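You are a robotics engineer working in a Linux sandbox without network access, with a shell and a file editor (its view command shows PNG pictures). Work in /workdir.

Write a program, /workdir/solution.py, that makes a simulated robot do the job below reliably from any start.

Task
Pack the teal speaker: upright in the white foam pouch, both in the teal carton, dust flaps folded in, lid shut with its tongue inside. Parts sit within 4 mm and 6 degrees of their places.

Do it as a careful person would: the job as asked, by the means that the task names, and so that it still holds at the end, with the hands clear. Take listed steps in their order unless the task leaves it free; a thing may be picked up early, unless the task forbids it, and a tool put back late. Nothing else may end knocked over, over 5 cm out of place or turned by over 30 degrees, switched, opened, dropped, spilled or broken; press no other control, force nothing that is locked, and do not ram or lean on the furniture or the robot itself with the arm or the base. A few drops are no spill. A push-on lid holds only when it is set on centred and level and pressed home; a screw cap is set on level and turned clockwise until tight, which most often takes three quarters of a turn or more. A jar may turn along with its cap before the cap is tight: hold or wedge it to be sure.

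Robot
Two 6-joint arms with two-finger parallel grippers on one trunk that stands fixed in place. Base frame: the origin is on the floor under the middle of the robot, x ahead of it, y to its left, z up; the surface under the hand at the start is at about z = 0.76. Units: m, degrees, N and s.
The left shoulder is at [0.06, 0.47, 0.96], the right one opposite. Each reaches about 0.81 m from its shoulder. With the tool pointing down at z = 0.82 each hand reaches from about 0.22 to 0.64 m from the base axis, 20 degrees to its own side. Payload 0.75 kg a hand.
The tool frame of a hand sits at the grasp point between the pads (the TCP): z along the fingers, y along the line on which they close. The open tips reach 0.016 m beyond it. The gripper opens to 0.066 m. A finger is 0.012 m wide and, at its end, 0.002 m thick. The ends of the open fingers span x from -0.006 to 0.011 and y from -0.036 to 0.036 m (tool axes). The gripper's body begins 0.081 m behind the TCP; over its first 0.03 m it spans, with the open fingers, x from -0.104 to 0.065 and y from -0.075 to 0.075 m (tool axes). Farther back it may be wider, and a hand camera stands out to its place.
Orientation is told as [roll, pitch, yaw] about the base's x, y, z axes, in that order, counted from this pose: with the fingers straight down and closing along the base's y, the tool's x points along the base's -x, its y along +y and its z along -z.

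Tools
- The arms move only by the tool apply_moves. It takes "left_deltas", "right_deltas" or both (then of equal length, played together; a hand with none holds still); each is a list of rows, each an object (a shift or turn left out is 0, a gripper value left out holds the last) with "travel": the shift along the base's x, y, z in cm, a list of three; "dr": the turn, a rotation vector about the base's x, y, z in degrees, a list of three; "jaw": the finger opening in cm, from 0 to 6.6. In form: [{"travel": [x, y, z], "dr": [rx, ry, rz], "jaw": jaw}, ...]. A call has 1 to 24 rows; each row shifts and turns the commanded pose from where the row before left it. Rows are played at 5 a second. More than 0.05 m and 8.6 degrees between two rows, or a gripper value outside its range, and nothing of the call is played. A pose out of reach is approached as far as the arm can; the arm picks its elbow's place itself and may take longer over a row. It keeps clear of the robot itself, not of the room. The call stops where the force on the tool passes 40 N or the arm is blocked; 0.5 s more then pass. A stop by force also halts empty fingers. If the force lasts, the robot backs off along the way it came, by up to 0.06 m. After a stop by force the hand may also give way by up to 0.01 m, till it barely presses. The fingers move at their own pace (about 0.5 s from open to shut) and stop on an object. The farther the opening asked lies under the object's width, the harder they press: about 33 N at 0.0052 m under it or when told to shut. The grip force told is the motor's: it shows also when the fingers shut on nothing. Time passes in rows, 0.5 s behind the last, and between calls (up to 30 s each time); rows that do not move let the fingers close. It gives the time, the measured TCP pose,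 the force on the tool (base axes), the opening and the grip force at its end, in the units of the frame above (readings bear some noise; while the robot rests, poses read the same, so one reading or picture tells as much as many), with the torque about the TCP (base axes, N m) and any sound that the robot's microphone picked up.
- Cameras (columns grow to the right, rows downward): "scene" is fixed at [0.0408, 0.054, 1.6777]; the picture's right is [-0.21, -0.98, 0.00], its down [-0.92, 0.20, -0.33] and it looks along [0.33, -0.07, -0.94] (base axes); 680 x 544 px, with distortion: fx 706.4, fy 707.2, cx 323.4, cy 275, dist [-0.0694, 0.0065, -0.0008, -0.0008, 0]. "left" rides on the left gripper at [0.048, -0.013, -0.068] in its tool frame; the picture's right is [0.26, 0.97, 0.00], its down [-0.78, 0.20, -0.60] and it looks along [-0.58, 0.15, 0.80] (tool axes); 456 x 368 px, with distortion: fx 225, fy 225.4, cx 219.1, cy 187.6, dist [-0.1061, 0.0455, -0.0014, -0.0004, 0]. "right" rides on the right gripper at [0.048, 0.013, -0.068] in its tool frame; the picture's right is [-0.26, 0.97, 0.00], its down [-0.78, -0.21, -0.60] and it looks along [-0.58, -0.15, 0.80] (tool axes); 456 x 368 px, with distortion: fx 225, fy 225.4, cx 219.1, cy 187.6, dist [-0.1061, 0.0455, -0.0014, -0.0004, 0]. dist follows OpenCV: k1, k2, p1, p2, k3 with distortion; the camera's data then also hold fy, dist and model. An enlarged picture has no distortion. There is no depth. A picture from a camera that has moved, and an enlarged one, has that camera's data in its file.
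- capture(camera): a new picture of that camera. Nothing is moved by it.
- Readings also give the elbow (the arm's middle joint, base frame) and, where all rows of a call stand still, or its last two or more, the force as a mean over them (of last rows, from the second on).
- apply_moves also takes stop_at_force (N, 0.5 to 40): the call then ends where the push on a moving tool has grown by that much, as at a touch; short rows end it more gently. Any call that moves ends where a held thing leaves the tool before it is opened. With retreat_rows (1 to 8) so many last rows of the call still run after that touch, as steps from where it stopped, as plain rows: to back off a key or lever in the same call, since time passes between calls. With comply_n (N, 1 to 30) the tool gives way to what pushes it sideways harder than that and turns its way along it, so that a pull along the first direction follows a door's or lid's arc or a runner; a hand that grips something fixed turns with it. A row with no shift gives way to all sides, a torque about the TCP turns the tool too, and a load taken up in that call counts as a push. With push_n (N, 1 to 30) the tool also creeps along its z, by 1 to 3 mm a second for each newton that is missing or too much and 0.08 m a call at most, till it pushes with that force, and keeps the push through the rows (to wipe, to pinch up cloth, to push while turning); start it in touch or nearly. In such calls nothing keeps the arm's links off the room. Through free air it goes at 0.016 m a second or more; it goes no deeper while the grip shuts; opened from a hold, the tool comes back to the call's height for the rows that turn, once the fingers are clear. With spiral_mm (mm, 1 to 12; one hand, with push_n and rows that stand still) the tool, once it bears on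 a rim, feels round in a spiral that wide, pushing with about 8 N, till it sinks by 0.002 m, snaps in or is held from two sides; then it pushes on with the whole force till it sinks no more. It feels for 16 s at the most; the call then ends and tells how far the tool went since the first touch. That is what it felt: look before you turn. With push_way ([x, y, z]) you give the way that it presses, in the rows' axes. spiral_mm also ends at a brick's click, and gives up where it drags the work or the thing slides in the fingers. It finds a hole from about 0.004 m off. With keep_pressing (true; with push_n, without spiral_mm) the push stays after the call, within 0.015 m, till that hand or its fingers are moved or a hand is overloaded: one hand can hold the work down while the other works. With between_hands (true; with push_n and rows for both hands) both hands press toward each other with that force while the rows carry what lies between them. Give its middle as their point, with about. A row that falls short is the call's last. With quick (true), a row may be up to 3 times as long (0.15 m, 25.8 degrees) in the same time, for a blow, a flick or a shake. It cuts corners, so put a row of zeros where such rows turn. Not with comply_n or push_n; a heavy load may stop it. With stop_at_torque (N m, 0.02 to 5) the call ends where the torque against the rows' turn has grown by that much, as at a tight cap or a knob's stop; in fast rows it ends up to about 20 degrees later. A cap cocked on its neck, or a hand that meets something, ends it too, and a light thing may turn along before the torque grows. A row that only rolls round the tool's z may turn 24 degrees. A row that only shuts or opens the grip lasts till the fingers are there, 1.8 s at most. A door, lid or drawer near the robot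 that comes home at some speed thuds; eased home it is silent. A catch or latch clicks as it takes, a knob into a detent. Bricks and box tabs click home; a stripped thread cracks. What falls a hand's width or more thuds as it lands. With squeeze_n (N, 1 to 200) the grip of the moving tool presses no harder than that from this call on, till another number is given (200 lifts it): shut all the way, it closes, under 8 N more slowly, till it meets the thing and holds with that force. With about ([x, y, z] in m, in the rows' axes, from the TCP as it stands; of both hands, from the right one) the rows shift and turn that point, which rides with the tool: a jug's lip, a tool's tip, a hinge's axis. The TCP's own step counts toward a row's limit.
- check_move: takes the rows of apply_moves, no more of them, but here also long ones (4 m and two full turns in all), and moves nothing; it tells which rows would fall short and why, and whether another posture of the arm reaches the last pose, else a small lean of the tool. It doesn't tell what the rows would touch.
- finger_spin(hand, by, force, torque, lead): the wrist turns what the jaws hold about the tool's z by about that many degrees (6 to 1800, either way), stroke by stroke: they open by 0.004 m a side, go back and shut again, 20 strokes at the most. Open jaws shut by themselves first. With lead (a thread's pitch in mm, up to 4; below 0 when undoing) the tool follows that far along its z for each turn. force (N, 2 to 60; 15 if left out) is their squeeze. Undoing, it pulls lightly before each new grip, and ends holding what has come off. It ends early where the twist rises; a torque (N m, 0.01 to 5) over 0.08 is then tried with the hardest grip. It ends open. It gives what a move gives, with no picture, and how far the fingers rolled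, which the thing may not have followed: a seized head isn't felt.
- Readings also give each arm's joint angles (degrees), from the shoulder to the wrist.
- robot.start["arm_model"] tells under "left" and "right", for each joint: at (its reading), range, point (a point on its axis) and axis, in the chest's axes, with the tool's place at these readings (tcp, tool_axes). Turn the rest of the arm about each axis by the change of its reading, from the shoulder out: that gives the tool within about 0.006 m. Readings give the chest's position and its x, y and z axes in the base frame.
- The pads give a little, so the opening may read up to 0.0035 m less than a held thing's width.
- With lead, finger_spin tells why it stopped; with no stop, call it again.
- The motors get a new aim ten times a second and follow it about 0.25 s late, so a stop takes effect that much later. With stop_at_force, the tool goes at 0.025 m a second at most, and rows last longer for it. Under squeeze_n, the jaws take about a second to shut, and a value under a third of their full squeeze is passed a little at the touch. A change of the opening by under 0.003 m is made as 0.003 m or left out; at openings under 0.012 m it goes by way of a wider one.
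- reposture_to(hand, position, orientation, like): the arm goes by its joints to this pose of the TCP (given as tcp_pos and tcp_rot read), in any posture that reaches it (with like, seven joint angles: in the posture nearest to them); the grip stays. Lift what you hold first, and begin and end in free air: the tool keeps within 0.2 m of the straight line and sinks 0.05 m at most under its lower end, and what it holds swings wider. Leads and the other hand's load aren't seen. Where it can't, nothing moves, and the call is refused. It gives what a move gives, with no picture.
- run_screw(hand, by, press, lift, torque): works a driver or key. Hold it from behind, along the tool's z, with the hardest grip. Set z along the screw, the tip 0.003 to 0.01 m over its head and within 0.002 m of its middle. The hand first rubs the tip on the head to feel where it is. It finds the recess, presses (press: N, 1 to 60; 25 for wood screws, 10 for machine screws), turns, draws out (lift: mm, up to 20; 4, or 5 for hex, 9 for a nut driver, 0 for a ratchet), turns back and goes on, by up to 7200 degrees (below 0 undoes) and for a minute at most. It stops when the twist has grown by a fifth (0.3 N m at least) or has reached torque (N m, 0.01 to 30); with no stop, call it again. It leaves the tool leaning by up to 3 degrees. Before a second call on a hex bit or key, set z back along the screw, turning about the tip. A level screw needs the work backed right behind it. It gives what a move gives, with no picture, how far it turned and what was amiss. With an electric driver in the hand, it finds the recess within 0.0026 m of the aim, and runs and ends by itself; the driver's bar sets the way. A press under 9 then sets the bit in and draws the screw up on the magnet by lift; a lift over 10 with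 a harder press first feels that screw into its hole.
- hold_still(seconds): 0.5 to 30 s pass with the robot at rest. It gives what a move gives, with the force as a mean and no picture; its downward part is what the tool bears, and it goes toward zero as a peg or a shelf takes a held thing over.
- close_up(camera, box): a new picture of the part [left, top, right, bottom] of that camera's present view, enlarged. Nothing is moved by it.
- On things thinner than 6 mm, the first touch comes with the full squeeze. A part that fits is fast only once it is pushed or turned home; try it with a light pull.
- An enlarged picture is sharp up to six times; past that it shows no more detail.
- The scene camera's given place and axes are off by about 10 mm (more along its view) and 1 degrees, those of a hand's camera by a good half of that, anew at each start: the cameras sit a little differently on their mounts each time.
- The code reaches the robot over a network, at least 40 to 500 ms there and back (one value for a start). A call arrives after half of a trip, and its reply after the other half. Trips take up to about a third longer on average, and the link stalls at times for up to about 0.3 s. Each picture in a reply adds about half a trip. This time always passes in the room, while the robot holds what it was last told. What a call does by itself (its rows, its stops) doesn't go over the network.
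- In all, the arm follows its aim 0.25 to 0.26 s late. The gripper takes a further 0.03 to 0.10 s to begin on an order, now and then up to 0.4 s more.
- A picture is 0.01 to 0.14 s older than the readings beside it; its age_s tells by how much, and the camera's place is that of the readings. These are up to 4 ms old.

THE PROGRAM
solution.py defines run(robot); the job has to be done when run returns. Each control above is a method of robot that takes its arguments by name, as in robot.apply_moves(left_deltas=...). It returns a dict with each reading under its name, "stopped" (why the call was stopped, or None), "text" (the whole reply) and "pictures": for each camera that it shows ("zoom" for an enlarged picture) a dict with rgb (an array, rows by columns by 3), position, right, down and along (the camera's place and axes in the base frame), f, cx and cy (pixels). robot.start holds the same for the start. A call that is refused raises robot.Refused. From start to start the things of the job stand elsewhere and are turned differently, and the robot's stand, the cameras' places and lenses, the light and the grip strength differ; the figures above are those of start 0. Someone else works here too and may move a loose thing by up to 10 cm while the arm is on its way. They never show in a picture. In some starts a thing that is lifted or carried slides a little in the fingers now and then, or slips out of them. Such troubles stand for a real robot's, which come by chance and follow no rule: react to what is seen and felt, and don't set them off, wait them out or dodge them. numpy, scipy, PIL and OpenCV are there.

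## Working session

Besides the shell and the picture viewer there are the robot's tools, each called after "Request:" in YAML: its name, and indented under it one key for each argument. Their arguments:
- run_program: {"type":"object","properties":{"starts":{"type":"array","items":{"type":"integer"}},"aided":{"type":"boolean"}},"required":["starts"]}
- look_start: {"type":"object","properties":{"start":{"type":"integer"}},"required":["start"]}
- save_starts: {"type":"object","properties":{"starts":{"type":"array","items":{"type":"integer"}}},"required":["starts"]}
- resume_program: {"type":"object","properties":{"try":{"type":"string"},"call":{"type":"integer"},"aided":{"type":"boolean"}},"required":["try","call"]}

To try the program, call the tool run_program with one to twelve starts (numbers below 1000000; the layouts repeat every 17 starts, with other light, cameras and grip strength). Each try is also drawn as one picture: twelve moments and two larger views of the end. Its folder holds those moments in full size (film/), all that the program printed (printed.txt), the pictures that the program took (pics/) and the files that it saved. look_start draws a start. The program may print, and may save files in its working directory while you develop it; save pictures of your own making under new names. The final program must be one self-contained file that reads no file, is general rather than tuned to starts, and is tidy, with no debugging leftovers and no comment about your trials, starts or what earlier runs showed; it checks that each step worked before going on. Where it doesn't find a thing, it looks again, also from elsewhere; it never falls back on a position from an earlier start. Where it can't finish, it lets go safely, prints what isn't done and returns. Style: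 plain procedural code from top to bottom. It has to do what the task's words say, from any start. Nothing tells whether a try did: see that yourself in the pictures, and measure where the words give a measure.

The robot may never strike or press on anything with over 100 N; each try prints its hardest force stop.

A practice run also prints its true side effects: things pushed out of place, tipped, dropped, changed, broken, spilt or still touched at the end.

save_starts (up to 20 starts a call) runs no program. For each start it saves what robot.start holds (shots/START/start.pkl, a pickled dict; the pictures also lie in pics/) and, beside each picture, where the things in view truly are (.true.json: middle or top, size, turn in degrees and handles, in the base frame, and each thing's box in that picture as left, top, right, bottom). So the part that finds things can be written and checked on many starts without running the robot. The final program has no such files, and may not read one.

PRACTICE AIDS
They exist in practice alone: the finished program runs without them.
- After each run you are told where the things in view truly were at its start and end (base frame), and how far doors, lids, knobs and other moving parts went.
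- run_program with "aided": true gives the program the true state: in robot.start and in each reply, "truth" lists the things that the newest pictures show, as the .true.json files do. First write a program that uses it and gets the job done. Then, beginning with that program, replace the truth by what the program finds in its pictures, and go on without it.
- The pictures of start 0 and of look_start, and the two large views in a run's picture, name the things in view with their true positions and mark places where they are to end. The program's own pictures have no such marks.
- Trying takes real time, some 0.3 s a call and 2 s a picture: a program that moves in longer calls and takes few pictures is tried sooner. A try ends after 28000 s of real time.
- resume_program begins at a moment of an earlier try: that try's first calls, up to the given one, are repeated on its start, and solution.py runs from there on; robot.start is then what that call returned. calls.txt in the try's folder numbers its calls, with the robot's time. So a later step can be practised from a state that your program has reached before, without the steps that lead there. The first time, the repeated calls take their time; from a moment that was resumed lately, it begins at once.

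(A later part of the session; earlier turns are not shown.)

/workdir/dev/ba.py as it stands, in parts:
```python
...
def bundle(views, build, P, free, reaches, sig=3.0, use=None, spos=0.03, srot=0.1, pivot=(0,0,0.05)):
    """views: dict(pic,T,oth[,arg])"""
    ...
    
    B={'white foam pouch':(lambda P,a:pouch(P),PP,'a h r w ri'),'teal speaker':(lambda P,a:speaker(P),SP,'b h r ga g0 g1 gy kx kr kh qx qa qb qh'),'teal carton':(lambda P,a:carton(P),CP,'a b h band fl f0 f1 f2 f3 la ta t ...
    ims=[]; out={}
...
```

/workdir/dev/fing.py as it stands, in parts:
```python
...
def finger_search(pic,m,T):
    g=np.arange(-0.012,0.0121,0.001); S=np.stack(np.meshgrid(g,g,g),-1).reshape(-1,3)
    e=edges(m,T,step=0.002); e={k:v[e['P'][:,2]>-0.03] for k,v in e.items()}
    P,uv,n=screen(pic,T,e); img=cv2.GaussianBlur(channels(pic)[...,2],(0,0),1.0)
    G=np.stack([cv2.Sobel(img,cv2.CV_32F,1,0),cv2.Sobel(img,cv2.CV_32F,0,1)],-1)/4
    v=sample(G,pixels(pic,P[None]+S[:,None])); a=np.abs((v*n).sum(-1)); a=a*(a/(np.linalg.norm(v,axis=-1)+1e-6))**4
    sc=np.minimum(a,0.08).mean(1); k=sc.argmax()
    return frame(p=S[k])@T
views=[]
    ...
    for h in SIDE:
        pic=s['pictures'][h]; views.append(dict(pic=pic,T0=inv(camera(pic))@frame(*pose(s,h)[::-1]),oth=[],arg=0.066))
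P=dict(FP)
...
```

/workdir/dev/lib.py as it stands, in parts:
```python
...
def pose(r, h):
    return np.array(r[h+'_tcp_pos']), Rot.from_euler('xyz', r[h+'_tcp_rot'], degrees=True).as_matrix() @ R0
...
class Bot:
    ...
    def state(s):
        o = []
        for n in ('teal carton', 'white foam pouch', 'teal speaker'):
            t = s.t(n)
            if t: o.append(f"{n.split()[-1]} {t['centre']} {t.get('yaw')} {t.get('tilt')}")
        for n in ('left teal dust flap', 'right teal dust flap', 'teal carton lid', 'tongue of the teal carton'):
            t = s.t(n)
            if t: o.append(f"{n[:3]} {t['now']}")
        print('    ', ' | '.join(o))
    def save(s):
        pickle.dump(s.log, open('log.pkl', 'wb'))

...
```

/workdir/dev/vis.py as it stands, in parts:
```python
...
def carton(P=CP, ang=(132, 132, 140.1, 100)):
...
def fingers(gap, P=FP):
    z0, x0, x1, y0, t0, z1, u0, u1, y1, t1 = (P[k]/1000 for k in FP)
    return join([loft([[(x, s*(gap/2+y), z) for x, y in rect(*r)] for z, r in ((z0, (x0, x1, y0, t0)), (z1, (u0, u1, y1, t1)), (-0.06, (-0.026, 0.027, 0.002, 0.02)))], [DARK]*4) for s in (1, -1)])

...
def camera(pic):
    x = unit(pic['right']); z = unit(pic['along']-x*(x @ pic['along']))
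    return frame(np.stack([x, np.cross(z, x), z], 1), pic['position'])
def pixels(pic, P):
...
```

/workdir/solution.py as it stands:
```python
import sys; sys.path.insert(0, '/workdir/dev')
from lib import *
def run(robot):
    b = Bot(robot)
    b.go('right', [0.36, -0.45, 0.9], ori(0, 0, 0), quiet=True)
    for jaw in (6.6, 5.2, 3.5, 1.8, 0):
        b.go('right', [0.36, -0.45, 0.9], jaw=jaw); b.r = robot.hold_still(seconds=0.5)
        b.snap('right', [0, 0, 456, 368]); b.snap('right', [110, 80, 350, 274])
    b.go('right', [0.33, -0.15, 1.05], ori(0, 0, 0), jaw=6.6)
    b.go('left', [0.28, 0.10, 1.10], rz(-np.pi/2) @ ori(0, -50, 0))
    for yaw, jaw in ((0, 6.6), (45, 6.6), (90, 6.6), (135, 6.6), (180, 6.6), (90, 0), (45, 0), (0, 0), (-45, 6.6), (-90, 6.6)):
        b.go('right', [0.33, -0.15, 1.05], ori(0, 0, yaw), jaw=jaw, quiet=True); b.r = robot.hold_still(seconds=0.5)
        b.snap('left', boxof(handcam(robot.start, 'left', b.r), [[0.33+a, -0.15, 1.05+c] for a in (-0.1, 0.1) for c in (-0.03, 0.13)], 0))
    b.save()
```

View /tmp/a.png

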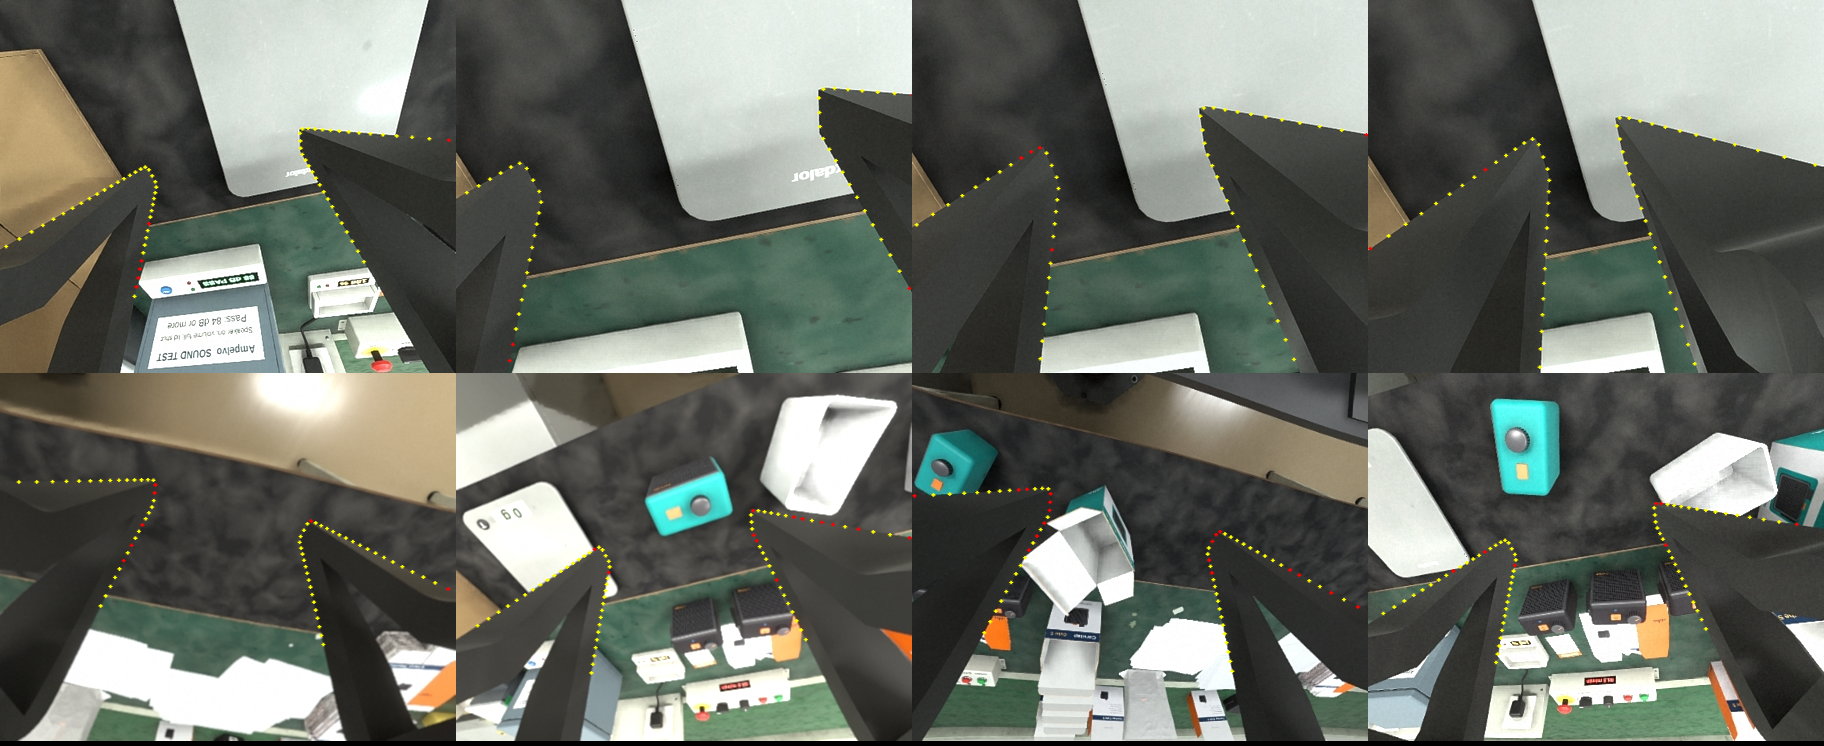

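```bash
cd /workdir
cat > dev/fing2.py <<'EOF'
exec(open('/workdir/dev/fing.py').read().split("P=dict(FP)")[0])
use=lambda e:e['P'][:,2]>-0.03
for y0 in (0,0.15,0.3,0.45):
    P=dict(FP,x0=-1.4,x1=8.6,t0=1.9,u0=-21.4,u1=18,y1=5.75,t1=29.2,y0=y0); vs=views[:8]
    for v in vs: v['T']=finger_search(v['pic'],fingers(v['arg'],P),v['T0'])
    P=bundle(vs,lambda P,a:fingers(a,P),P,'x1 t0 u0 u1 y1 t1'.split(),[0.002]*3+[0.001]*4+[0.0005]*4,use=use,spos=0.02,srot=0.003,pivot=(0,0,0))
    print(y0,np.array([(inv(v['T'])[:3,3]-inv(v['T0'])[:3,3])*1000 for v in vs]).T.round(1).tolist())
EOF
python3 dev/fing2.py
```

```text
q [0.91 0.95] x1=8.70(0.31) t0=1.81(0.47) u0=-22.18(0.89) u1=18.13(0.60) y1=6.05(0.31) t1=29.24(1.34)
0 [[-1.5, -1.4, -1.3, -1.2, -1.0, -0.9, -0.2, -0.1], [-2.5, -2.5, -1.8, -1.9, -2.1, -2.1, -2.2, -2.2], [2.9, 2.8, 2.8, 2.6, 2.5, 2.2, 0.9, 0.6]]
q [0.91 0.95] x1=8.76(0.31) t0=1.98(0.47) u0=-22.13(0.91) u1=18.21(0.60) y1=6.18(0.31) t1=29.37(1.36)
0.15 [[-1.2, -1.1, -1.0, -0.9, -0.6, -0.5, 0.6, 0.8], [-2.5, -2.5, -1.8, -1.8, -2.0, -2.1, -2.0, -2.0], [2.6, 2.5, 2.4, 2.1, 1.7, 1.5, -0.7, -1.1]]
q [0.9  0.94] x1=8.82(0.32) t0=2.14(0.47) u0=-22.10(0.96) u1=18.28(0.61) y1=6.31(0.34) t1=29.49(1.36)
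0.3 [[-1.0, -0.9, -0.8, -0.7, -0.2, -0.1, 1.3, 1.6], [-2.5, -2.4, -1.7, -1.8, -2.0, -2.0, -1.9, -1.9], [2.2, 2.1, 1.9, 1.6, 1.1, 0.8, -2.1, -2.7]]
q [0.84 0.92] x1=8.86(0.32) t0=2.32(0.48) u0=-22.06(1.00) u1=18.34(0.61) y1=6.44(0.36) t1=29.64(1.37)
0.45 [[-0.8, -0.7, -0.5, -0.4, 0.2, 0.2, 2.1, 2.4], [-2.4, -2.4, -1.7, -1.7, -1.9, -1.9, -1.7, -1.7], [1.9, 1.7, 1.5, 1.1, 0.3, 0.0, -3.8, -4.5]]
```

```bash
cd /workdir; mkdir -p src; cat > src/a_base.py <<'EOF'
"""Pack the teal speaker into the foam pouch and the teal carton, and shut the carton.

The things are found by fitting their outlines to pictures. Each hand calibrates itself
from its own camera before it touches anything, and every step is checked by a new look.
Poses are 4x4 matrices, lengths are in metres and angles in radians.
"""
import itertools

import cv2
import numpy as np
from numpy.linalg import inv, norm
from scipy.optimize import least_squares
from scipy.spatial.transform import Rotation

DEG = np.pi / 180
TABLE = 0.76


class Trouble(Exception):
    """A step did not go as meant; the job goes on from a new look at the bench."""


# ---------------------------------------------------------------- geometry

def rx(a):
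    c, s = np.cos(a), np.sin(a)
    return np.array([[1, 0, 0], [0, c, -s], [0, s, c]])


def ry(a):
    c, s = np.cos(a), np.sin(a)
    return np.array([[c, 0, s], [0, 1, 0], [-s, 0, c]])


def rz(a):
    c, s = np.cos(a), np.sin(a)
    return np.array([[c, -s, 0], [s, c, 0], [0, 0, 1]])


def frame(R=np.eye(3), p=(0, 0, 0)):
    T = np.eye(4)
    T[:3, :3], T[:3, 3] = R, p
    return T


def shift(x=0, y=0, z=0):
    return frame(p=(x, y, z))


def apply(T, points):
    return np.asarray(points) @ T[:3, :3].T + T[:3, 3]


def unit(v):
    return v / np.maximum(norm(v, axis=-1, keepdims=True), 1e-12)


def turn(vector):
    return Rotation.from_rotvec(vector).as_matrix()


def from_six(x):
    return frame(turn(x[3:]), x[:3])


def to_six(T):
    return np.r_[T[:3, 3], Rotation.from_matrix(T[:3, :3]).as_rotvec()]


def blend(A, B, u):
    step = to_six(inv(A) @ B)
    return A @ from_six(u * step)


def yaw_of(T):
    return np.arctan2(T[1, 0] - T[0, 1], T[0, 0] + T[1, 1])


def tilt_of(T):
    return np.arccos(np.clip(T[2, 2], -1, 1))


def levelled(T, height):
    """The pose stood upright about the point at that height on its axis."""
    return frame(rz(yaw_of(T)), apply(T, [0, 0, height]) - [0, 0, height])


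EOF
cat > src/b_shapes.py <<'EOF'
# ---------------------------------------------------------------- shapes
# A mesh has vertices V, triangles F, their colours C and edges E (two vertices, two
# triangles). A thing's frame lies in the middle of its foot, with x along its length.

NOTHING, DARK, SHADE, WHITE, TEAL = range(5)
HEIGHT = {'speaker': 0.085, 'pouch': 0.090, 'carton': 0.117}
HALF_SIZE = {'speaker': (0.0435, 0.026), 'pouch': (0.0504, 0.031), 'carton': (0.0565, 0.035)}
FLAP_HINGE, FLAP_LENGTH = (0.0555, 0.116), 0.038
LID_HINGE, LID_LENGTH = (-0.034, 0.118), 0.0667
OPEN_FOLDS = np.array([132, 132, 140, 100]) * DEG    # flap at +x, flap at -x, lid, tongue
TIP = np.array([0.0036, 0, 0.016])                   # middle of the fingertips, tool axes
WIDE = 0.066


def loft(loops, colours, T=np.eye(4)):
    """A closed mesh through loops of points; colours are: first cap, each band, last cap."""
    n, last = len(loops[0]), (len(loops) - 1) * len(loops[0])
    faces = [(0, i + 1, i, colours[0]) for i in range(1, n - 1)]
    faces += [(last, last + i, last + i + 1, colours[-1]) for i in range(1, n - 1)]
    for k, i in itertools.product(range(len(loops) - 1), range(n)):
        a, b = k * n + i, k * n + (i + 1) % n
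        faces += [(a, b, b + n, colours[k + 1]), (a, b + n, a + n, colours[k + 1])]
    V, F, C = apply(T, np.concatenate(loops)), np.array(faces)[:, :3], np.array(faces)[:, 3]
    if np.linalg.det(V[F]).sum() < 0:
        F = F[:, ::-1]
    sides = {}
    for f, corners in enumerate(F):
        for i in range(3):
            sides.setdefault(tuple(sorted((corners[i], corners[i - 1]))), []).append(f)
    return dict(V=V, F=F, C=C, E=np.array([ends + tuple(f) for ends, f in sides.items()]))


def join(meshes):
    nv = np.cumsum([0] + [len(m['V']) for m in meshes])
    nf = np.cumsum([0] + [len(m['F']) for m in meshes])
    return dict(V=np.concatenate([m['V'] for m in meshes]),
                C=np.concatenate([m['C'] for m in meshes]),
                F=np.concatenate([m['F'] + v for m, v in zip(meshes, nv)]),
                E=np.concatenate([m['E'] + [v, v, f, f] for m, v, f in zip(meshes, nv, nf)]))


def moved(mesh, T):
    return dict(mesh, V=apply(T, mesh['V']))


def rect(x0, x1, y0, y1):
    return [(x0, y0), (x1, y0), (x1, y1), (x0, y1)]


def rounded(a, b, r, z, n=4):
    return [(sx * (a - r) + r * np.cos(u + k * np.pi / 2), sy * (b - r) + r * np.sin(u + k * np.pi / 2), z)
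            for k, (sx, sy) in enumerate([(1, 1), (-1, 1), (-1, -1), (1, -1)])
            for u in np.linspace(0, np.pi / 2, n)]


def slab(outline, z0, z1, colours, T=np.eye(4)):
    return loft([[(x, y, z) for x, y in outline] for z in (z0, z1)], colours, T)


def speaker_mesh():
    a, b, h, r = HALF_SIZE['speaker'][0], 0.0252, HEIGHT['speaker'], 0.0062
    levels = [(r - r * np.sin(u), r - r * np.cos(u)) for u in np.linspace(0.12, np.pi / 2, 4)]
    levels += [(inset, h - z) for inset, z in levels[::-1]]
    body = loft([rounded(a - i, b - i, r - i, z) for i, z in levels], [TEAL] * 9)
    grille = loft([rounded(0.0392, 0.0378, 0.004, y, 3) for y in (0.023, 0.0268)], [DARK] * 3,
                  frame(rx(np.pi / 2), [0, 0, 0.042]))
    knob = slab([(0.0104 * np.cos(u) - 0.0121, 0.0104 * np.sin(u)) for u in np.arange(16) * np.pi / 8],
                h, 0.0953, [DARK] * 3)
    key = slab(rect(0.0098, 0.0254, -0.0058, 0.0058), h, 0.0867, [DARK] * 3)
    return join([body, grille, knob, key])


def pouch_mesh():
    (a, b), h, r, w = HALF_SIZE['pouch'], HEIGHT['pouch'], 0.0077, 0.0031
    return loft([rounded(a, b, r, 0), rounded(a, b, r, h), rounded(a - w, b - w, r - w, h),
                 rounded(a - w, b - w, r - w, w)], [WHITE, WHITE, WHITE, SHADE, SHADE])


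def carton_mesh(folds=OPEN_FOLDS):
    (a, b), h, w, band, up = HALF_SIZE['carton'], HEIGHT['carton'], 0.0015, 0.096, rx(np.pi / 2)
    parts = [slab(rect(-a, a, -b, b), 0, w, [DARK, DARK, SHADE]),
             slab(rect(-a, a, 0, h), b - w, b, [SHADE, SHADE, WHITE], frame(up)),
             slab(rect(-a, a, 0, band), b - w, b, [SHADE, SHADE, WHITE], frame(rz(np.pi) @ up)),
             slab(rect(-a, a, band, h), b - w, b, [SHADE, SHADE, TEAL], frame(rz(np.pi) @ up))]
    for end, fold in zip((1, -1), folds):
        parts.append(slab(rect(-b, b, 0, FLAP_HINGE[1]), a - w, a + 1e-5, [SHADE, TEAL, TEAL],
                          frame(rz(end * np.pi / 2) @ up)))
        flap = [(0, -0.033), (-end * FLAP_LENGTH, -0.0297), (-end * FLAP_LENGTH, 0.020), (0, 0.0335)]
        parts.append(slab(flap, -w / 2, w / 2, [WHITE] * 3,
                          frame(ry(end * fold), [end * FLAP_HINGE[0], 0, FLAP_HINGE[1]])))
    lid = frame(rx(folds[2]), [0, *LID_HINGE])
    tongue = [(-0.0545, 0), (0.0545, 0), (0.0545, 0.008), (0.048, 0.016), (-0.048, 0.016), (-0.0545, 0.008)]
    parts.append(slab(rect(-a, a, 0, LID_LENGTH), -w / 2, w / 2, [WHITE] * 3, lid))
    parts.append(slab(tongue, -w / 2, w / 2, [WHITE] * 3, lid @ frame(rx(-folds[3]), [0, LID_LENGTH, 0])))
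    return join(parts)


def fingers_mesh(gap):
    sections = [(0.016, rect(-0.0014, 0.0086, -0.0002, 0.0016)),
                (-0.038, rect(-0.0222, 0.018, 0.0059, 0.0291)),
                (-0.060, rect(-0.030, 0.026, 0.008, 0.032))]
    return join([loft([[(x, side * (gap / 2 + y), z) for x, y in outline] for z, outline in sections],
                      [DARK] * 4) for side in (1, -1)])


EOF
cat > src/c_vision.py <<'EOF'
# ---------------------------------------------------------------- vision
# Poses and meshes in this part are in the camera's frame.

def camera_of(pic):
    x = unit(np.asarray(pic['right']))
    z = unit(pic['along'] - x * (x @ pic['along']))
    return frame(np.stack([x, np.cross(z, x), z], 1), pic['position'])


def pixels(pic, P):
    z = np.maximum(P[..., 2], 1e-3)
    x, y = P[..., 0] / z, P[..., 1] / z
    if 'dist' in pic:
        k1, k2, p1, p2, k3 = pic['dist']
        r2 = np.minimum(x * x + y * y, 3)
        g = 1 + r2 * (k1 + r2 * (k2 + r2 * k3))
        x, y = (x * g + 2 * p1 * x * y + p2 * (r2 + 2 * x * x),
                y * g + p1 * (r2 + 2 * y * y) + 2 * p2 * x * y)
    return np.stack([pic['f'] * x + pic['cx'], pic.get('fy', pic['f']) * y + pic['cy']], -1)


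def in_view(pic, uv, margin=4):
    return ((uv > margin) & (uv < np.array(pic['rgb'].shape[1::-1]) - 1 - margin)).all(-1)


def channels(pic):
    """Whiteness, tealness and log brightness of a picture."""
    if 'channels' not in pic:
        rgb = cv2.GaussianBlur(pic['rgb'].astype(np.float32), (0, 0), 0.8) / 255
        teal = np.clip(rgb[..., 1:].min(2) - rgb[..., 0], 0, 1) * 1.6
        pic['channels'] = np.stack([rgb.min(2), teal, np.log(rgb.mean(2) + 0.1)], -1)
    return pic['channels']


def sample(image, uv):
    rows = np.float32(uv).reshape(-1, uv.shape[-2], 2)
    values = [cv2.remap(image, part, None, cv2.INTER_LINEAR, borderMode=cv2.BORDER_REPLICATE)
              for part in np.array_split(rows, 1 + len(rows) // 30000)]
    return np.concatenate(values).reshape(uv.shape[:-1] + image.shape[2:])


def first_hit(mesh, rays):
    """How far along each ray the mesh is met (in ray lengths), and its colour there."""
    corners = mesh['V'][mesh['F']]
    volume = np.linalg.det(corners)
    front = volume < 0
    corners = corners[front]
    a, b, c = (np.float32(rays) @ np.float32(np.cross(corners[:, i], corners[:, i - 1]).T) for i in range(3))
    nearness = np.where((a >= 0) & (b >= 0) & (c >= 0), (a + b + c) / -volume[front], 0)
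    best = nearness.max(1)
    return 1 / np.maximum(best, 1e-6), np.where(best > 0, mesh['C'][front][nearness.argmax(1)], NOTHING)


def pick_rows(table, keep):
    return {key: column[keep] for key, column in table.items()}


def outline(mesh, T, others=(), step=0.003):
    """The visible edge points P of a mesh at pose T, in the mesh's own frame.

    The normal N points from the colour 'low' to the colour 'high'.
    """
    mesh = moved(mesh, T)
    V, E, C = mesh['V'], mesh['E'], mesh['C']
    front = np.linalg.det(V[mesh['F']]) < 0
    one, two = front[E[:, 2]], front[E[:, 3]]
    E = E[(one != two) | (one & two & (C[E[:, 2]] != C[E[:, 3]]))]
    start, span = V[E[:, 0]], V[E[:, 1]] - V[E[:, 0]]
    count = np.round(norm(np.cross(unit(start), span), axis=1) / step + 0.15).astype(int)
    k = np.repeat(np.arange(len(E)), count)
    u = (np.concatenate([np.arange(n) for n in count]) + 0.5) / count[k]
    P = start[k] + u[:, None] * span[k]
    N = unit(np.cross(P, span[k]))
    depth, colour = first_hit(join([mesh, *others]), np.concatenate([P + 0.0006 * N, P - 0.0006 * N, P]))
    hidden = (1 - depth.reshape(3, -1)) * norm(P, axis=1)
    a, b, _ = colour.reshape(3, -1)
    keep = (a != b) & (hidden[2] < 0.0015) & (hidden.max(0) < 0.008) & (P[:, 2] > 0.02)
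    N = np.where((a > b)[:, None], N, -N)
    return pick_rows(dict(P=apply(inv(T), P), N=N @ T[:3, :3], high=np.maximum(a, b), low=np.minimum(a, b)), keep)


def is_strong(edges):
    """Which edge points have a bright colour against a dark one, or teal against any."""
    return (edges['high'] == TEAL) | ((edges['high'] > DARK) & (edges['low'] <= DARK))


def on_screen(pic, T, edges):
    P = apply(T, edges['P'])
    uv = pixels(pic, P)
    along = unit(pixels(pic, P + 1e-4 * np.cross(unit(P), edges['N'] @ T[:3, :3].T)) - uv)
    return uv, np.stack([along[:, 1], -along[:, 0]], 1)


def match_edges(pic, T, edges, reach):
    """For each edge point, the picture's edge within reach pixels: its place, normal and weight."""
    uv, n = on_screen(pic, T, edges)
    each = np.arange(len(uv))
    s = np.arange(-int(reach) - 3.0, int(reach) + 4)
    line = uv[:, None] + s[None, :, None] * n[:, None]
    profile = sum(sample(channels(pic), line + k * (n[:, None, ::-1] * [1, -1])) for k in (-1.5, 0, 1.5)) / 3
    kind = np.select([edges['high'] == TEAL, edges['high'] == DARK], [1, 2], 0)
    rise = (profile[:, 2:] - profile[:, :-2])[each, :, kind]
    rise = np.where((kind == 2)[:, None], np.abs(rise), rise)
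    peak = (rise[:, 1:-1] >= rise[:, 2:]) & (rise[:, 1:-1] >= rise[:, :-2])
    j = (peak * np.minimum(rise[:, 1:-1], 0.25) * np.exp(-0.7 * (s[2:-2] / reach) ** 2)).argmax(1)
    a, b, c = (rise[each, j + k] for k in range(3))
    offset = s[j + 2] + np.clip(0.5 * (a - c) / np.minimum(a - 2 * b + c, -1e-6), -0.5, 0.5)
    weight = np.clip((b - 0.015) / 0.08, 0, 1) * peak[each, j] * in_view(pic, uv)
    weight *= np.where((edges['high'] == WHITE) & (edges['low'] == SHADE), 0.5, 1)
    return uv + offset[:, None] * n, n, weight


def fit(pic, mesh, T, others=(), spread=(0.03, 0.1), reach=0.008, use=None):
    """Refine a pose by the picture's edges; spread tells how far it may shift and turn.

    Returns the pose and the share of the visible outline that the picture bears out.
    """
    middle = frame(p=mesh['V'].mean(0))
    before, after, x = T @ middle, inv(middle), np.zeros(6)
    prior = np.diag(np.repeat(spread, 3) ** -2.0)
    scale = pic['f'] / norm(before[:3, 3])
    for width in np.geomspace(reach, 0.0008, 7):
        width = max(width * scale, 2.5)
        edges = outline(mesh, T, others)
        edges = pick_rows(edges, use(edges) if use else edges['high'] > DARK)
        if len(edges['P']) < 10:
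            return T, 0
        goal, n, weight = match_edges(pic, T, edges, width)

        def miss(x):
            return ((pixels(pic, apply(before @ from_six(x) @ after, edges['P'])) - goal) * n).sum(1)

        for part in (0.6, 0.4, 0.3, 0.25):
            r = miss(x)
            J = np.stack([miss(x + 1e-5 * v) - r for v in np.eye(6)], 1) / 1e-5
            w = weight / (1 + (r / (part * width)) ** 2) ** 2 / (0.6 * width) ** 2
            x = x - np.linalg.solve(J.T @ (J * w[:, None]) + prior, J.T @ (w * r) + prior @ x)
        T = before @ from_six(x) @ after
    counted = in_view(pic, goal) & (True if use else is_strong(edges))
    good = (np.abs(miss(x)) < max(1.5, 0.0008 * scale)) & (weight > 0.2)
    return T, (good & counted).sum() / max(counted.sum(), 30)


def search(pic, mesh, T, shifts, yaws, others=()):
    """The best of the shifts for each yaw about the pose T, as (score, pose), best first."""
    found = []
    for yaw in yaws:
        U = T @ frame(rz(yaw))
        edges = outline(mesh, U, others, step=0.007)
        edges = pick_rows(edges, is_strong(edges))
        if len(edges['P']) < 10:
            continue
        across = on_screen(pic, U, edges)[1] * max(1.5, 0.0025 * pic['f'] / norm(U[:3, 3]))
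        uv = pixels(pic, apply(U, edges['P'])[None] + (shifts @ T[:3, :3].T)[:, None])
        rise = sample(channels(pic), uv + across) - sample(channels(pic), uv - across)
        rise = np.where(edges['high'] == TEAL, rise[..., 1], rise[..., 0]) * in_view(pic, uv)
        score = np.clip(rise / 0.25, -1, 1).mean(1)
        found.append((score.max(), T @ frame(rz(yaw), shifts[score.argmax()])))
    return sorted(found, key=lambda entry: -entry[0])


def grid(span, step, axes=2):
    line = np.arange(-span, span + step / 2, step)
    return np.stack(np.meshgrid(line, line, line if axes == 3 else 0), -1).reshape(-1, 3)


def enlarge(robot, name, lens, points, margin=6):
    """An enlarged picture round some points, or None if they are out of the camera's view."""
    size = np.array(lens['rgb'].shape[1::-1])
    uv = pixels(lens, points)
    low, high = np.maximum(uv.min(0) - margin, 0), np.minimum(uv.max(0) + margin, size)
    if (high - low).min() < 20:
        return None
    return robot.close_up(camera=name, box=[int(v) for v in (*low, *high)])['pictures']['zoom']


def padded(mesh, pad):
    """The corners of a box round the mesh."""
    return np.array(list(itertools.product(*zip(mesh['V'].min(0) - pad, mesh['V'].max(0) + pad))))


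EOF
cat > src/d_arm.py <<'EOF'
# ---------------------------------------------------------------- arms
# The joints' readings are off by constant angles ('offset'), and the camera sits off its
# given place ('mount'). Both are found from pictures. 'hand' poses are true ones.

DOWN = np.diag([-1.0, 1.0, -1.0])
TOOL_AXES = ry(-np.pi / 2) @ DOWN
PLAY = np.array([0.33, 0.85, 0.33, 0.25, 0.25, 0.3]) * DEG    # half the friction's dead band
LOWEST = np.array([-170, -100, 26, -170, 15, -171]) * DEG
HIGHEST = np.array([170, 66, 165, 170, 122, 171]) * DEG


def forward(arm, q):
    upper, fore, tool, crank = arm['links']
    R = rz(q[0]) @ ry(q[1] + q[2] - np.pi / 2)
    wrist = arm['shoulder'] + (rz(q[0]) @ ry(q[1] + crank))[:, 2] * upper + R[:, 0] * fore
    R = R @ rx(q[3]) @ ry(q[4]) @ rx(q[5]) @ TOOL_AXES
    return frame(R, wrist + tool * R[:, 2])


def inverse(arm, T):
    """The joint angles for a tool pose; out of reach, the arm comes out stretched."""
    upper, fore, tool, crank = arm['links']
    w = T[:3, 3] - tool * T[:3, 2] - arm['shoulder']
    d = min(norm(w), upper + fore - 1e-6)
    waist = np.arctan2(w[1], w[0])
    lift = np.arctan2(norm(w[:2]), w[2]) - np.arccos((upper**2 + d * d - fore**2) / (2 * upper * d)) - crank
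    elbow = np.arccos((d * d - upper**2 - fore**2) / (2 * upper * fore)) + crank
    M = (rz(waist) @ ry(lift + elbow - np.pi / 2)).T @ T[:3, :3] @ TOOL_AXES.T
    return np.array([waist, lift, elbow, np.arctan2(M[1, 0], -M[2, 0]), np.arccos(np.clip(M[0, 0], -1, 1)),
                     np.arctan2(M[0, 1], M[0, 2])])


def tool_read(reply, side):
    R = Rotation.from_euler('xyz', reply[side + '_tcp_rot'], degrees=True).as_matrix()
    return frame(R @ DOWN, reply[side + '_tcp_pos'])


def new_arm(robot, side):
    model, chest = robot.start['arm_model'][side], np.array(robot.start['chest position'])
    shoulder, elbow, wrist = (np.array(model['point'][i]) for i in (1, 3, 5))
    crank = np.arctan2(norm((elbow - shoulder)[:2]) * np.sign((elbow - shoulder)[:2] @ (wrist - shoulder)[:2]),
                       (elbow - shoulder)[2]) - model['at'][1] * DEG
    tool, lens = tool_read(robot.start, side), robot.start['pictures'][side]
    given = inv(tool) @ camera_of(lens)
    arm = dict(robot=robot, side=side, shoulder=np.round(chest + shoulder, 3), lens=lens,
               links=(norm(elbow - shoulder), norm(wrist - elbow), norm(model['tcp'] - wrist), crank),
               given=given, mount=given, offset=np.zeros(6), trim=np.eye(4), views=[], held=None,
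               aim=tool, lead=np.zeros(6), way=np.zeros(6), gap=robot.start[side + '_grip_width'])
    arm['q'] = inverse(arm, tool)
    return arm


def hand(arm, q=None):
    return forward(arm, (arm['q'] if q is None else q) + arm['offset']) @ arm['trim']


def joints_for(arm, H):
    return inverse(arm, H @ inv(arm['trim'])) - arm['offset']


def reaches(arm, H, spare=0):
    q = joints_for(arm, H)
    return bool((q > LOWEST + spare).all() and (q < HIGHEST - spare).all())


def drive(arm, path, jaw=None, touching=False, **options):
    """Play a path of joint angles, with the command leading each joint through its friction."""
    side, lead, way, mark = arm['side'], arm['lead'], arm['way'], arm['q']
    rows, aims = [], []
    for q in path:
        new_way = np.where(np.abs(q - mark) > 0.06 * DEG, np.sign(q - mark), way)
        mark = np.where((q - mark) * new_way > 0, q, mark)
        lead, way = lead + (new_way - way) * PLAY, new_way
        last, aim = (aims or [arm['aim']])[-1], forward(arm, q + lead)
        step = to_six(inv(last) @ aim)
        count = int(max(norm(step[:3]) / 0.048, norm(step[3:]) / (8.4 * DEG))) + 1
        travel, spin = last[:3, :3] @ step[:3] * 100 / count, last[:3, :3] @ step[3:] / DEG / count
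        rows += [dict(travel=travel.tolist(), dr=spin.tolist()) for _ in range(count)]
        aims.append(aim)
    if jaw is not None:
        rows[0]['jaw'] = jaw * 100
    for first in range(0, len(rows), 24):
        reply = arm['robot'].apply_moves(**{side + '_deltas': rows[first:first + 24]}, **options)
        if reply['stopped']:
            break
    tool = tool_read(reply, side)
    arm.update(q=inverse(arm, tool), gap=reply[side + '_grip_width'], aim=aims[-1], way=way, lead=lead)
    if reply['stopped']:
        arm.update(aim=tool, way=np.zeros(6), lead=np.zeros(6))
        raise Trouble('the %s arm was stopped: %s' % (side, reply['stopped']))
    if not touching:
        arm['lead'] = np.clip(q + lead - arm['q'], -5 * DEG, 5 * DEG)
    return reply


def eased(count):
    """Shares of a way that begin and end gently."""
    speed = np.minimum(1, np.minimum(np.arange(1, count + 3), np.arange(count + 2, 0, -1)) / 3)
    return np.cumsum(speed) / speed.sum()


def line_to(arm, H, step, start=None):
    """Joint angles along a straight line to the pose H, with the wrist kept within its range."""
    qa = arm['q'] if start is None else joints_for(arm, start)
    qb = joints_for(arm, H)
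    A, B = hand(arm, np.r_[qa[:5], 0]), hand(arm, np.r_[qb[:5], 0])
    count = int(max(norm(B[:3, 3] - A[:3, 3]) / step, np.abs(qb - qa).max() / (250 * DEG * step))) + 1
    path = []
    for u in eased(count):
        spin = (1 - u) * qa[5] + u * qb[5]
        q = joints_for(arm, blend(A, B, u))
        path.append(np.r_[q[:5], spin + q[5]])
    return path


def move(arm, poses, step=0.03, **options):
    """Go in straight lines through some poses."""
    path = []
    for start, H in zip([None, *poses], poses):
        path += line_to(arm, H, step, start)
    return drive(arm, path, **options)


def settle(arm, H, point=TIP, within=0.0006, tries=8):
    """Correct by the readings till that point of the hand is in its place."""
    for _ in range(tries):
        now = hand(arm)
        miss = (apply(now, point) - apply(H, point)) * [1, 1, 0.5]
        if norm(miss) < within and norm(to_six(inv(H) @ now)[3:]) < 800 * DEG * within:
            break
        drive(arm, [joints_for(arm, H)])


def set_jaw(arm, gap, **options):
    return drive(arm, [arm['q']] * 3, jaw=gap, touching=True, **options)


def parked(arm):
    out = np.sign(arm['shoulder'][1])
    return frame(DOWN, [0.30, 0.50 * out, 1.05])


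def raised(H, z):
    return shift(z=max(0, z - H[2, 3])) @ H


def park(arm):
    if norm(hand(arm)[:3, 3] - parked(arm)[:3, 3]) > 0.03:
        move(arm, [clear_above(arm), parked(arm)], step=0.045, jaw=WIDE)


def clear_above(arm):
    """A pose over the hand's present one with the fingers above all things."""
    H = raised(hand(arm), TABLE + 0.22)
    inward = unit((arm['shoulder'] - H[:3, 3]) * [1, 1, 0])
    for back in np.arange(0, 0.12, 0.005):
        if joints_for(arm, frame(p=back * inward) @ H)[2] > LOWEST[2]:
            break
    return frame(p=back * inward) @ H


EOF
cat > src/e_look.py <<'EOF'
# ---------------------------------------------------------------- finding the things

def new_things():
    meshes = dict(speaker=speaker_mesh(), pouch=pouch_mesh(), carton=carton_mesh())
    return {name: dict(name=name, mesh=mesh, pose=None, touches=0) for name, mesh in meshes.items()}


def meshes_of(things, view, but=()):
    """The meshes of the things with a known place, as seen from a camera at that pose."""
    return [moved(thing['mesh'], inv(view) @ thing['pose']) for thing in things.values()
            if thing['pose'] is not None and thing['name'] not in but]


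def find_in_scene(robot, pic, thing):
    """Search the bench for a thing in the scene camera's picture; returns its pose or None."""
    view, mesh, top = camera_of(pic), thing['mesh'], HEIGHT[thing['name']]
    colour = channels(pic)[..., 1] > 0.3 if thing['name'] == 'speaker' else channels(pic)[..., 0] > 0.45
    share = cv2.blur(np.float32(colour), (9, 9))
    shifts, found = grid(0.04, 0.004), []
    yaws = np.arange(0, 360 if thing['name'] == 'carton' else 180, 9) * DEG
    for x, y in itertools.product(np.arange(0.25, 0.58, 0.08), np.arange(-0.32, 0.33, 0.08)):
        T = inv(view) @ shift(x, y, TABLE)
        uv = pixels(pic, apply(T, shifts + [0, 0, top]))
        likely = (sample(share, uv[None])[0] > 0.3) & in_view(pic, uv)
        if likely.any():
            found += search(pic, mesh, T, shifts[likely], yaws)[:1]
    for score, T in sorted(found, key=lambda entry: -entry[0])[:3]:
        near = enlarge(robot, 'scene', pic, apply(T, padded(mesh, 0.012)))
        flips = (0, np.pi) if thing['name'] == 'speaker' else (0,)
        T, quality = max((fit(near, mesh, T @ frame(rz(flip)), spread=(0.02, 0.02)) for flip in flips),
                         key=lambda entry: entry[1])
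        if quality > 0.55 and tilt_of(view @ T) < 8 * DEG:
            ray = apply(view @ T, [0, 0, top]) - view[:3, 3]
            place = view[:3, 3] + ray * (TABLE + top - view[2, 3]) / ray[2]
            return frame(rz(yaw_of(view @ T)), place - [0, 0, top])
    return None


def find_fingers(arm):
    """Find where the camera sits on the hand from the outline of the open fingers."""
    mesh, T = fingers_mesh(arm['gap']), inv(arm['given'])
    pic = arm['robot'].close_up(camera=arm['side'], box=[0, 0, *arm['lens']['rgb'].shape[1::-1]])['pictures']['zoom']

    def near_tips(edges):
        return edges['P'][:, 2] > -0.025

    edges = outline(mesh, T, step=0.002)
    edges = pick_rows(edges, near_tips(edges))
    smooth = cv2.GaussianBlur(channels(pic)[..., 2], (0, 0), 1.2)
    slopes = np.stack([cv2.Sobel(smooth, cv2.CV_32F, 1, 0), cv2.Sobel(smooth, cv2.CV_32F, 0, 1)], -1) / 4
    shifts = grid(0.018, 0.001, axes=3)
    scores = []
    for some in np.array_split(shifts, 20):
        slope = sample(slopes, pixels(pic, apply(T, edges['P'])[None] + some[:, None]))
        across = np.abs((slope * on_screen(pic, T, edges)[1]).sum(-1))
        scores.append(np.minimum(across * (across / (norm(slope, axis=-1) + 1e-6)) ** 4, 0.06).mean(1))
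    T = frame(p=shifts[np.concatenate(scores).argmax()]) @ T
    T, quality = fit(pic, mesh, T, spread=(0.01, 0.006), reach=0.0015, use=near_tips)
    return inv(T), quality


def calibrate(arm):
    """Find the joints' offsets: things stand upright on the bench and stay put between views."""
    def misses(x):
        trim, out, last = from_six(x[6:]), [x / np.repeat([1.5 * DEG, 0.001, 0.5 * DEG], [6, 3, 3])], {}
        for key, q, seen in arm['views']:
            T = forward(arm, q + x[:6]) @ trim @ arm['mount'] @ seen
            out += [T[:2, 2] / (0.35 * DEG), [(T[2, 3] - TABLE - HEIGHT[key[0]]) / 0.003]]
            if key in last:
                out.append(to_six(inv(last[key]) @ T)[[0, 1, 2, 5]] / [0.0005, 0.0005, 0.001, 0.2 * DEG])
            last[key] = T
        return np.concatenate(out)

    x = np.r_[arm['offset'], to_six(arm['trim'])]
    for scale in (8, 1.5):
        x = least_squares(misses, x, loss='cauchy', f_scale=scale, x_scale=0.01, max_nfev=15).x
    arm['offset'], arm['trim'] = x[:6], from_six(x[6:])


def hand_picture(arm, points):
    """An enlarged picture from the hand's camera round some points in the base frame."""
    pic = enlarge(arm['robot'], arm['side'], arm['lens'], apply(inv(hand(arm) @ arm['mount']), points))
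    if pic is None:
        raise Trouble('the %s hand does not see its work' % arm['side'])
    arm['q'] = inverse(arm, camera_of(pic) @ inv(arm['given']))
    return pic, hand(arm) @ arm['mount']


def in_hand(arm):
    """The meshes of the fingers and of what they hold, in the camera's frame."""
    meshes = [fingers_mesh(arm['gap'])]
    if arm['held']:
        meshes.append(moved(arm['held']['mesh'], arm['hold']))
    return [moved(mesh, inv(arm['mount'])) for mesh in meshes]


def look(arm, things, name, doubt=0.015):
    """Measure a standing thing with the hand's camera; doubt is how far off it may be."""
    thing, top = things[name], HEIGHT[name]
    pic, view = hand_picture(arm, apply(thing['pose'], padded(thing['mesh'], doubt)))
    others = in_hand(arm) + meshes_of(things, view, but=[name])
    yaws = np.linspace(-1, 1, 5) * min(300 * doubt, 10) * DEG
    found = search(pic, thing['mesh'], inv(view) @ thing['pose'], grid(doubt, 0.002), yaws, others)
    T, quality = fit(pic, thing['mesh'], found[0][1], others) if found else (None, 0)
    if quality < 0.6 or tilt_of(view @ T) > 10 * DEG:
        raise Trouble('the %s is not where it was seen before' % name)
    arm['views'].append(((name, thing['touches']), arm['q'], T @ shift(z=top)))
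    calibrate(arm)
    thing['pose'] = levelled(hand(arm) @ arm['mount'] @ T, top)


def viewpoint(arm, target, swing, distance, lean=0):
    """A pose from which the hand's camera sees the target past the fingertips, or None."""
    out = unit((target - arm['shoulder']) * [1, 1, 0])
    sight = arm['mount'][:3, 3] + distance * unit(np.array([-0.25, 0, 1]))
    for lean in np.arange(lean, 50 * DEG, 3 * DEG):
        R = turn(lean * np.cross(out, [0, 0, 1])) @ rz(np.arctan2(out[1], out[0]) + swing) @ DOWN
        H = raised(frame(R, target - R @ sight), TABLE + 0.215)
        if reaches(arm, H, spare=8 * DEG):
            return H
    return None


def get_ready(arm, things, name):
    """Calibrate an arm on a thing by looking at it from several sides."""
    mounts = [find_fingers(arm)]
    for swing, distance, lean in ((0, 0.23, 8), (-80, 0.19, 0), (-20, 0.27, 28), (80, 0.19, 0), (20, 0.18, 0)):
        target = apply(things[name]['pose'], [0, 0, HEIGHT[name]])
        H = viewpoint(arm, target, swing * DEG, distance, lean * DEG)
        if H is None:
            continue
        move(arm, [H], step=0.04)
        if len(mounts) < 3:
            mounts.append(find_fingers(arm))
            arm['mount'] = max(mounts, key=lambda entry: entry[1])[0]
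        look(arm, things, name, doubt=0.04 if len(arm['views']) < 2 else 0.02)


EOF
cat > dev/build.sh <<'EOF'
#!/bin/sh
cat /workdir/src/*.py > /workdir/main.py
EOF
chmod +x dev/build.sh; dev/build.sh
cat > dev/dbg.py <<'EOF'
"""Development wrapper: logs truth, calls and fit overlays of main.py."""
import sys, time, pickle, os; sys.path.insert(0, '/workdir')
import numpy as np, cv2
import main as m
from main import *
from PIL import Image
np.set_printoptions(precision=2, suppress=True, linewidth=200)
S = dict(truth={}, n=0, calls=0, out=open('dbg.txt', 'w'), t0=time.time(), fits=[])
NAMES = {'teal carton': 'carton', 'white foam pouch': 'pouch', 'teal speaker': 'speaker', 'left teal dust flap': 'f+', 'right teal dust flap': 'f-', 'teal carton lid': 'lid', 'tongue of the teal carton': 'tongue'}
def log(*a):
    print(f"[{S['calls']}]", *a, file=S['out'], flush=True)
def note(r):
    for t in r.get('truth') or []:
        if t['name'] in NAMES: S['truth'][NAMES[t['name']]] = t
def state():
    o = []
    for n, t in sorted(S['truth'].items()):
        o.append(f"{n} {t['now']}" if 'now' in t else f"{n[:3]} {np.round(np.array(t['centre'])*1000).astype(int).tolist()} {t.get('yaw')} t{t.get('tilt')}")
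    return ' '.join(o)
def true_pose(n):
    t = S['truth'][n]; return frame(rz(t['yaw']*DEG), [*t['centre'][:2], t['centre'][2]-t['size'][2]/2])
def six(T): x = to_six(T); return np.r_[x[:3]*1000, x[3:]/DEG]
class Proxy:
    def __init__(s, robot): s.r = robot; s.start = robot.start; s.Refused = robot.Refused; note(robot.start)
    def __getattr__(s, k):
        f = getattr(s.r, k)
        def call(**kw):
            r = f(**kw); S['calls'] += 1; note(r); S['last'] = r
            extra = [l for l in r['text'].split('\n') if not l.startswith(('left_', 'right_', 'chest', 'clock', 'taken', 'left joints', 'right joints', 'truth')) and 'times;' not in l]
            if r.get('stopped') or extra: log('  !', k, r.get('stopped'), ' | '.join(extra)[:300])
            return r
        return call
def overlay(pic, mesh, T, others, q, use=None):
    e = m.outline(mesh, T, others); img = pic['rgb'].copy()
    for p, s in zip(pixels(pic, apply(T, e['P'])), is_strong(e)):
        if np.abs(p).max() < 3000: cv2.circle(img, tuple(np.round(p*16).astype(int)), 16, (255, 0, 0) if s else (0, 0, 255), -1, cv2.LINE_AA, 4)
    cv2.putText(img, f"{S['n']} c{S['calls']} q{q:.2f}", (4, 16), 0, 0.55, (255, 255, 0), 2)
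    Image.fromarray(img).save(f"fit_{S['n']:03d}.jpg", quality=85); S['n'] += 1
_fit = m.fit
def fit(pic, mesh, T, others=(), **k):
    U, q = _fit(pic, mesh, T, others, **k); overlay(pic, mesh, U, others, q); S['q'] = q
    return U, q
m.fit = fit
_look = m.look
def look(arm, things, name, *a, **k):
    before = things[name]['pose']
    try: r = _look(arm, things, name, *a, **k)
    except Trouble as e: log('look FAIL', arm['side'], name, 'fit', S['n']-1, S.get('q')); raise
    T = hand(arm) @ arm['mount'] @ arm['views'][-1][2]
    log('look', arm['side'][0], name, 'fit', S['n']-1, f"q{S['q']:.2f}", 'change', six(inv(before) @ things[name]['pose'])[[0, 1, 2, 5]], 'tilt', T[:2, 2]/DEG,
        ('vs truth', six(inv(true_pose(name)) @ things[name]['pose'])[[0, 1, 2, 5]]) if name in S['truth'] else '')
    return r
m.look = look
_ff = m.find_fingers
def find_fingers(arm):
    X, q = _ff(arm); log('fingers', arm['side'][0], f'q{q:.2f}', six(inv(arm['given']) @ X)); return X, q
m.find_fingers = find_fingers
_settle = m.settle
def settle(arm, H, point=TIP, *a, **k):
    c = S['calls']; e0 = (apply(hand(arm), point)-apply(H, point))*1000; _settle(arm, H, point, *a, **k)
    log('  settle', S['calls']-c, 'from', e0.round(1), 'to', ((apply(hand(arm), point)-apply(H, point))*1000).round(1), six(inv(H) @ hand(arm))[3:].round(1))
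m.settle = settle
EOF
cat > solution.py <<'EOF'
import sys; sys.path.insert(0, '/workdir/dev')
from dbg import *
def run(robot):
    robot = Proxy(robot)
    arms = {s: new_arm(robot, s) for s in ('left', 'right')}; things = new_things()
    for a in arms.values(): park(a); log(a['links'], a['shoulder'])
    pic = robot.capture(camera='scene')['pictures']['scene']
    for n, t in things.items():
        t0 = time.time(); t['pose'] = find_in_scene(robot, pic, t); log(n, S['q'], six(inv(true_pose(n)) @ t['pose']), time.time()-t0)
    a = arms['right']
    get_ready(a, things, 'pouch'); log(a['offset']/DEG, six(a['trim']))
    P = things['pouch']['pose']
    G = lambda T, z, yaw=0, y=0: T @ frame(rz(yaw) @ DOWN, [0, y, z]) @ frame(p=-TIP)
    sp = things['speaker']
    move(a, [G(sp['pose'], 0.2)]); look(a, things, 'speaker', 0.03)
    move(a, [G(sp['pose'], 0.115)]); look(a, things, 'speaker')
    H = G(sp['pose'], 0.095, y=-0.0008); move(a, [H], 0.01); settle(a, H)
    H = G(sp['pose'], 0.070, y=-0.0008); move(a, [H], 0.01); settle(a, H)
    r = set_jaw(a, 0); log(r['right_grip_width'], r['right_finger_force'], state())
    a['held'], a['hold'] = sp, inv(hand(a)) @ sp['pose']; sp['pose'] = None
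    def inhand():
        pic, view = hand_picture(a, apply(hand(a) @ a['hold'], padded(sp['mesh'], 0.005)))
        T, q = fit(pic, sp['mesh'], inv(a['mount']) @ a['hold'], in_hand(a)[:1], spread=(0.01, 0.05), reach=0.005)
        a['hold'] = a['mount'] @ T
        log('inhand', round(q, 2), six(a['hold'] @ inv(G(np.eye(4), 0, 0) ) if 0 else G(np.eye(4), 0.07, y=-0.0008) @ a['hold']), 'est', six(hand(a) @ a['hold'] @ shift(z=0.048)), state())
    inhand()
    move(a, [shift(z=0.12) @ H], 0.015); inhand()
    m.calibrate = lambda arm: None
    for yaw in (0, np.pi):
        for y, z in ((0.085, 0.175), (0.075, 0.175), (0.10, 0.19), (-0.12, 0.19)):
            H = G(P, z, yaw) @ shift(y=-y)
            if not reaches(a, H): continue
            move(a, [H], 0.02); things['pouch']['pose'] = P
            try: look(a, things, 'pouch')
            except Trouble: pass
    inhand()
    H = G(P, 0.175, np.pi); Q = P @ frame(rz(np.pi)) @ shift(y=0.0008)
    foot = a['hold'][:3, 3]
    for z in (0.11, 0.096, 0.085, 0.06, 0.024):
        H = Q @ shift(z=z) @ inv(a['hold']); move(a, [H], 0.01); settle(a, H, foot); inhand()
    r = set_jaw(a, 0.058); log(state())
    move(a, [shift(z=0.06) @ H], 0.015, jaw=WIDE); robot.capture(camera='right'); log(state(), time.time()-S['t0'])
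EOF
```

```text
(no output)
```

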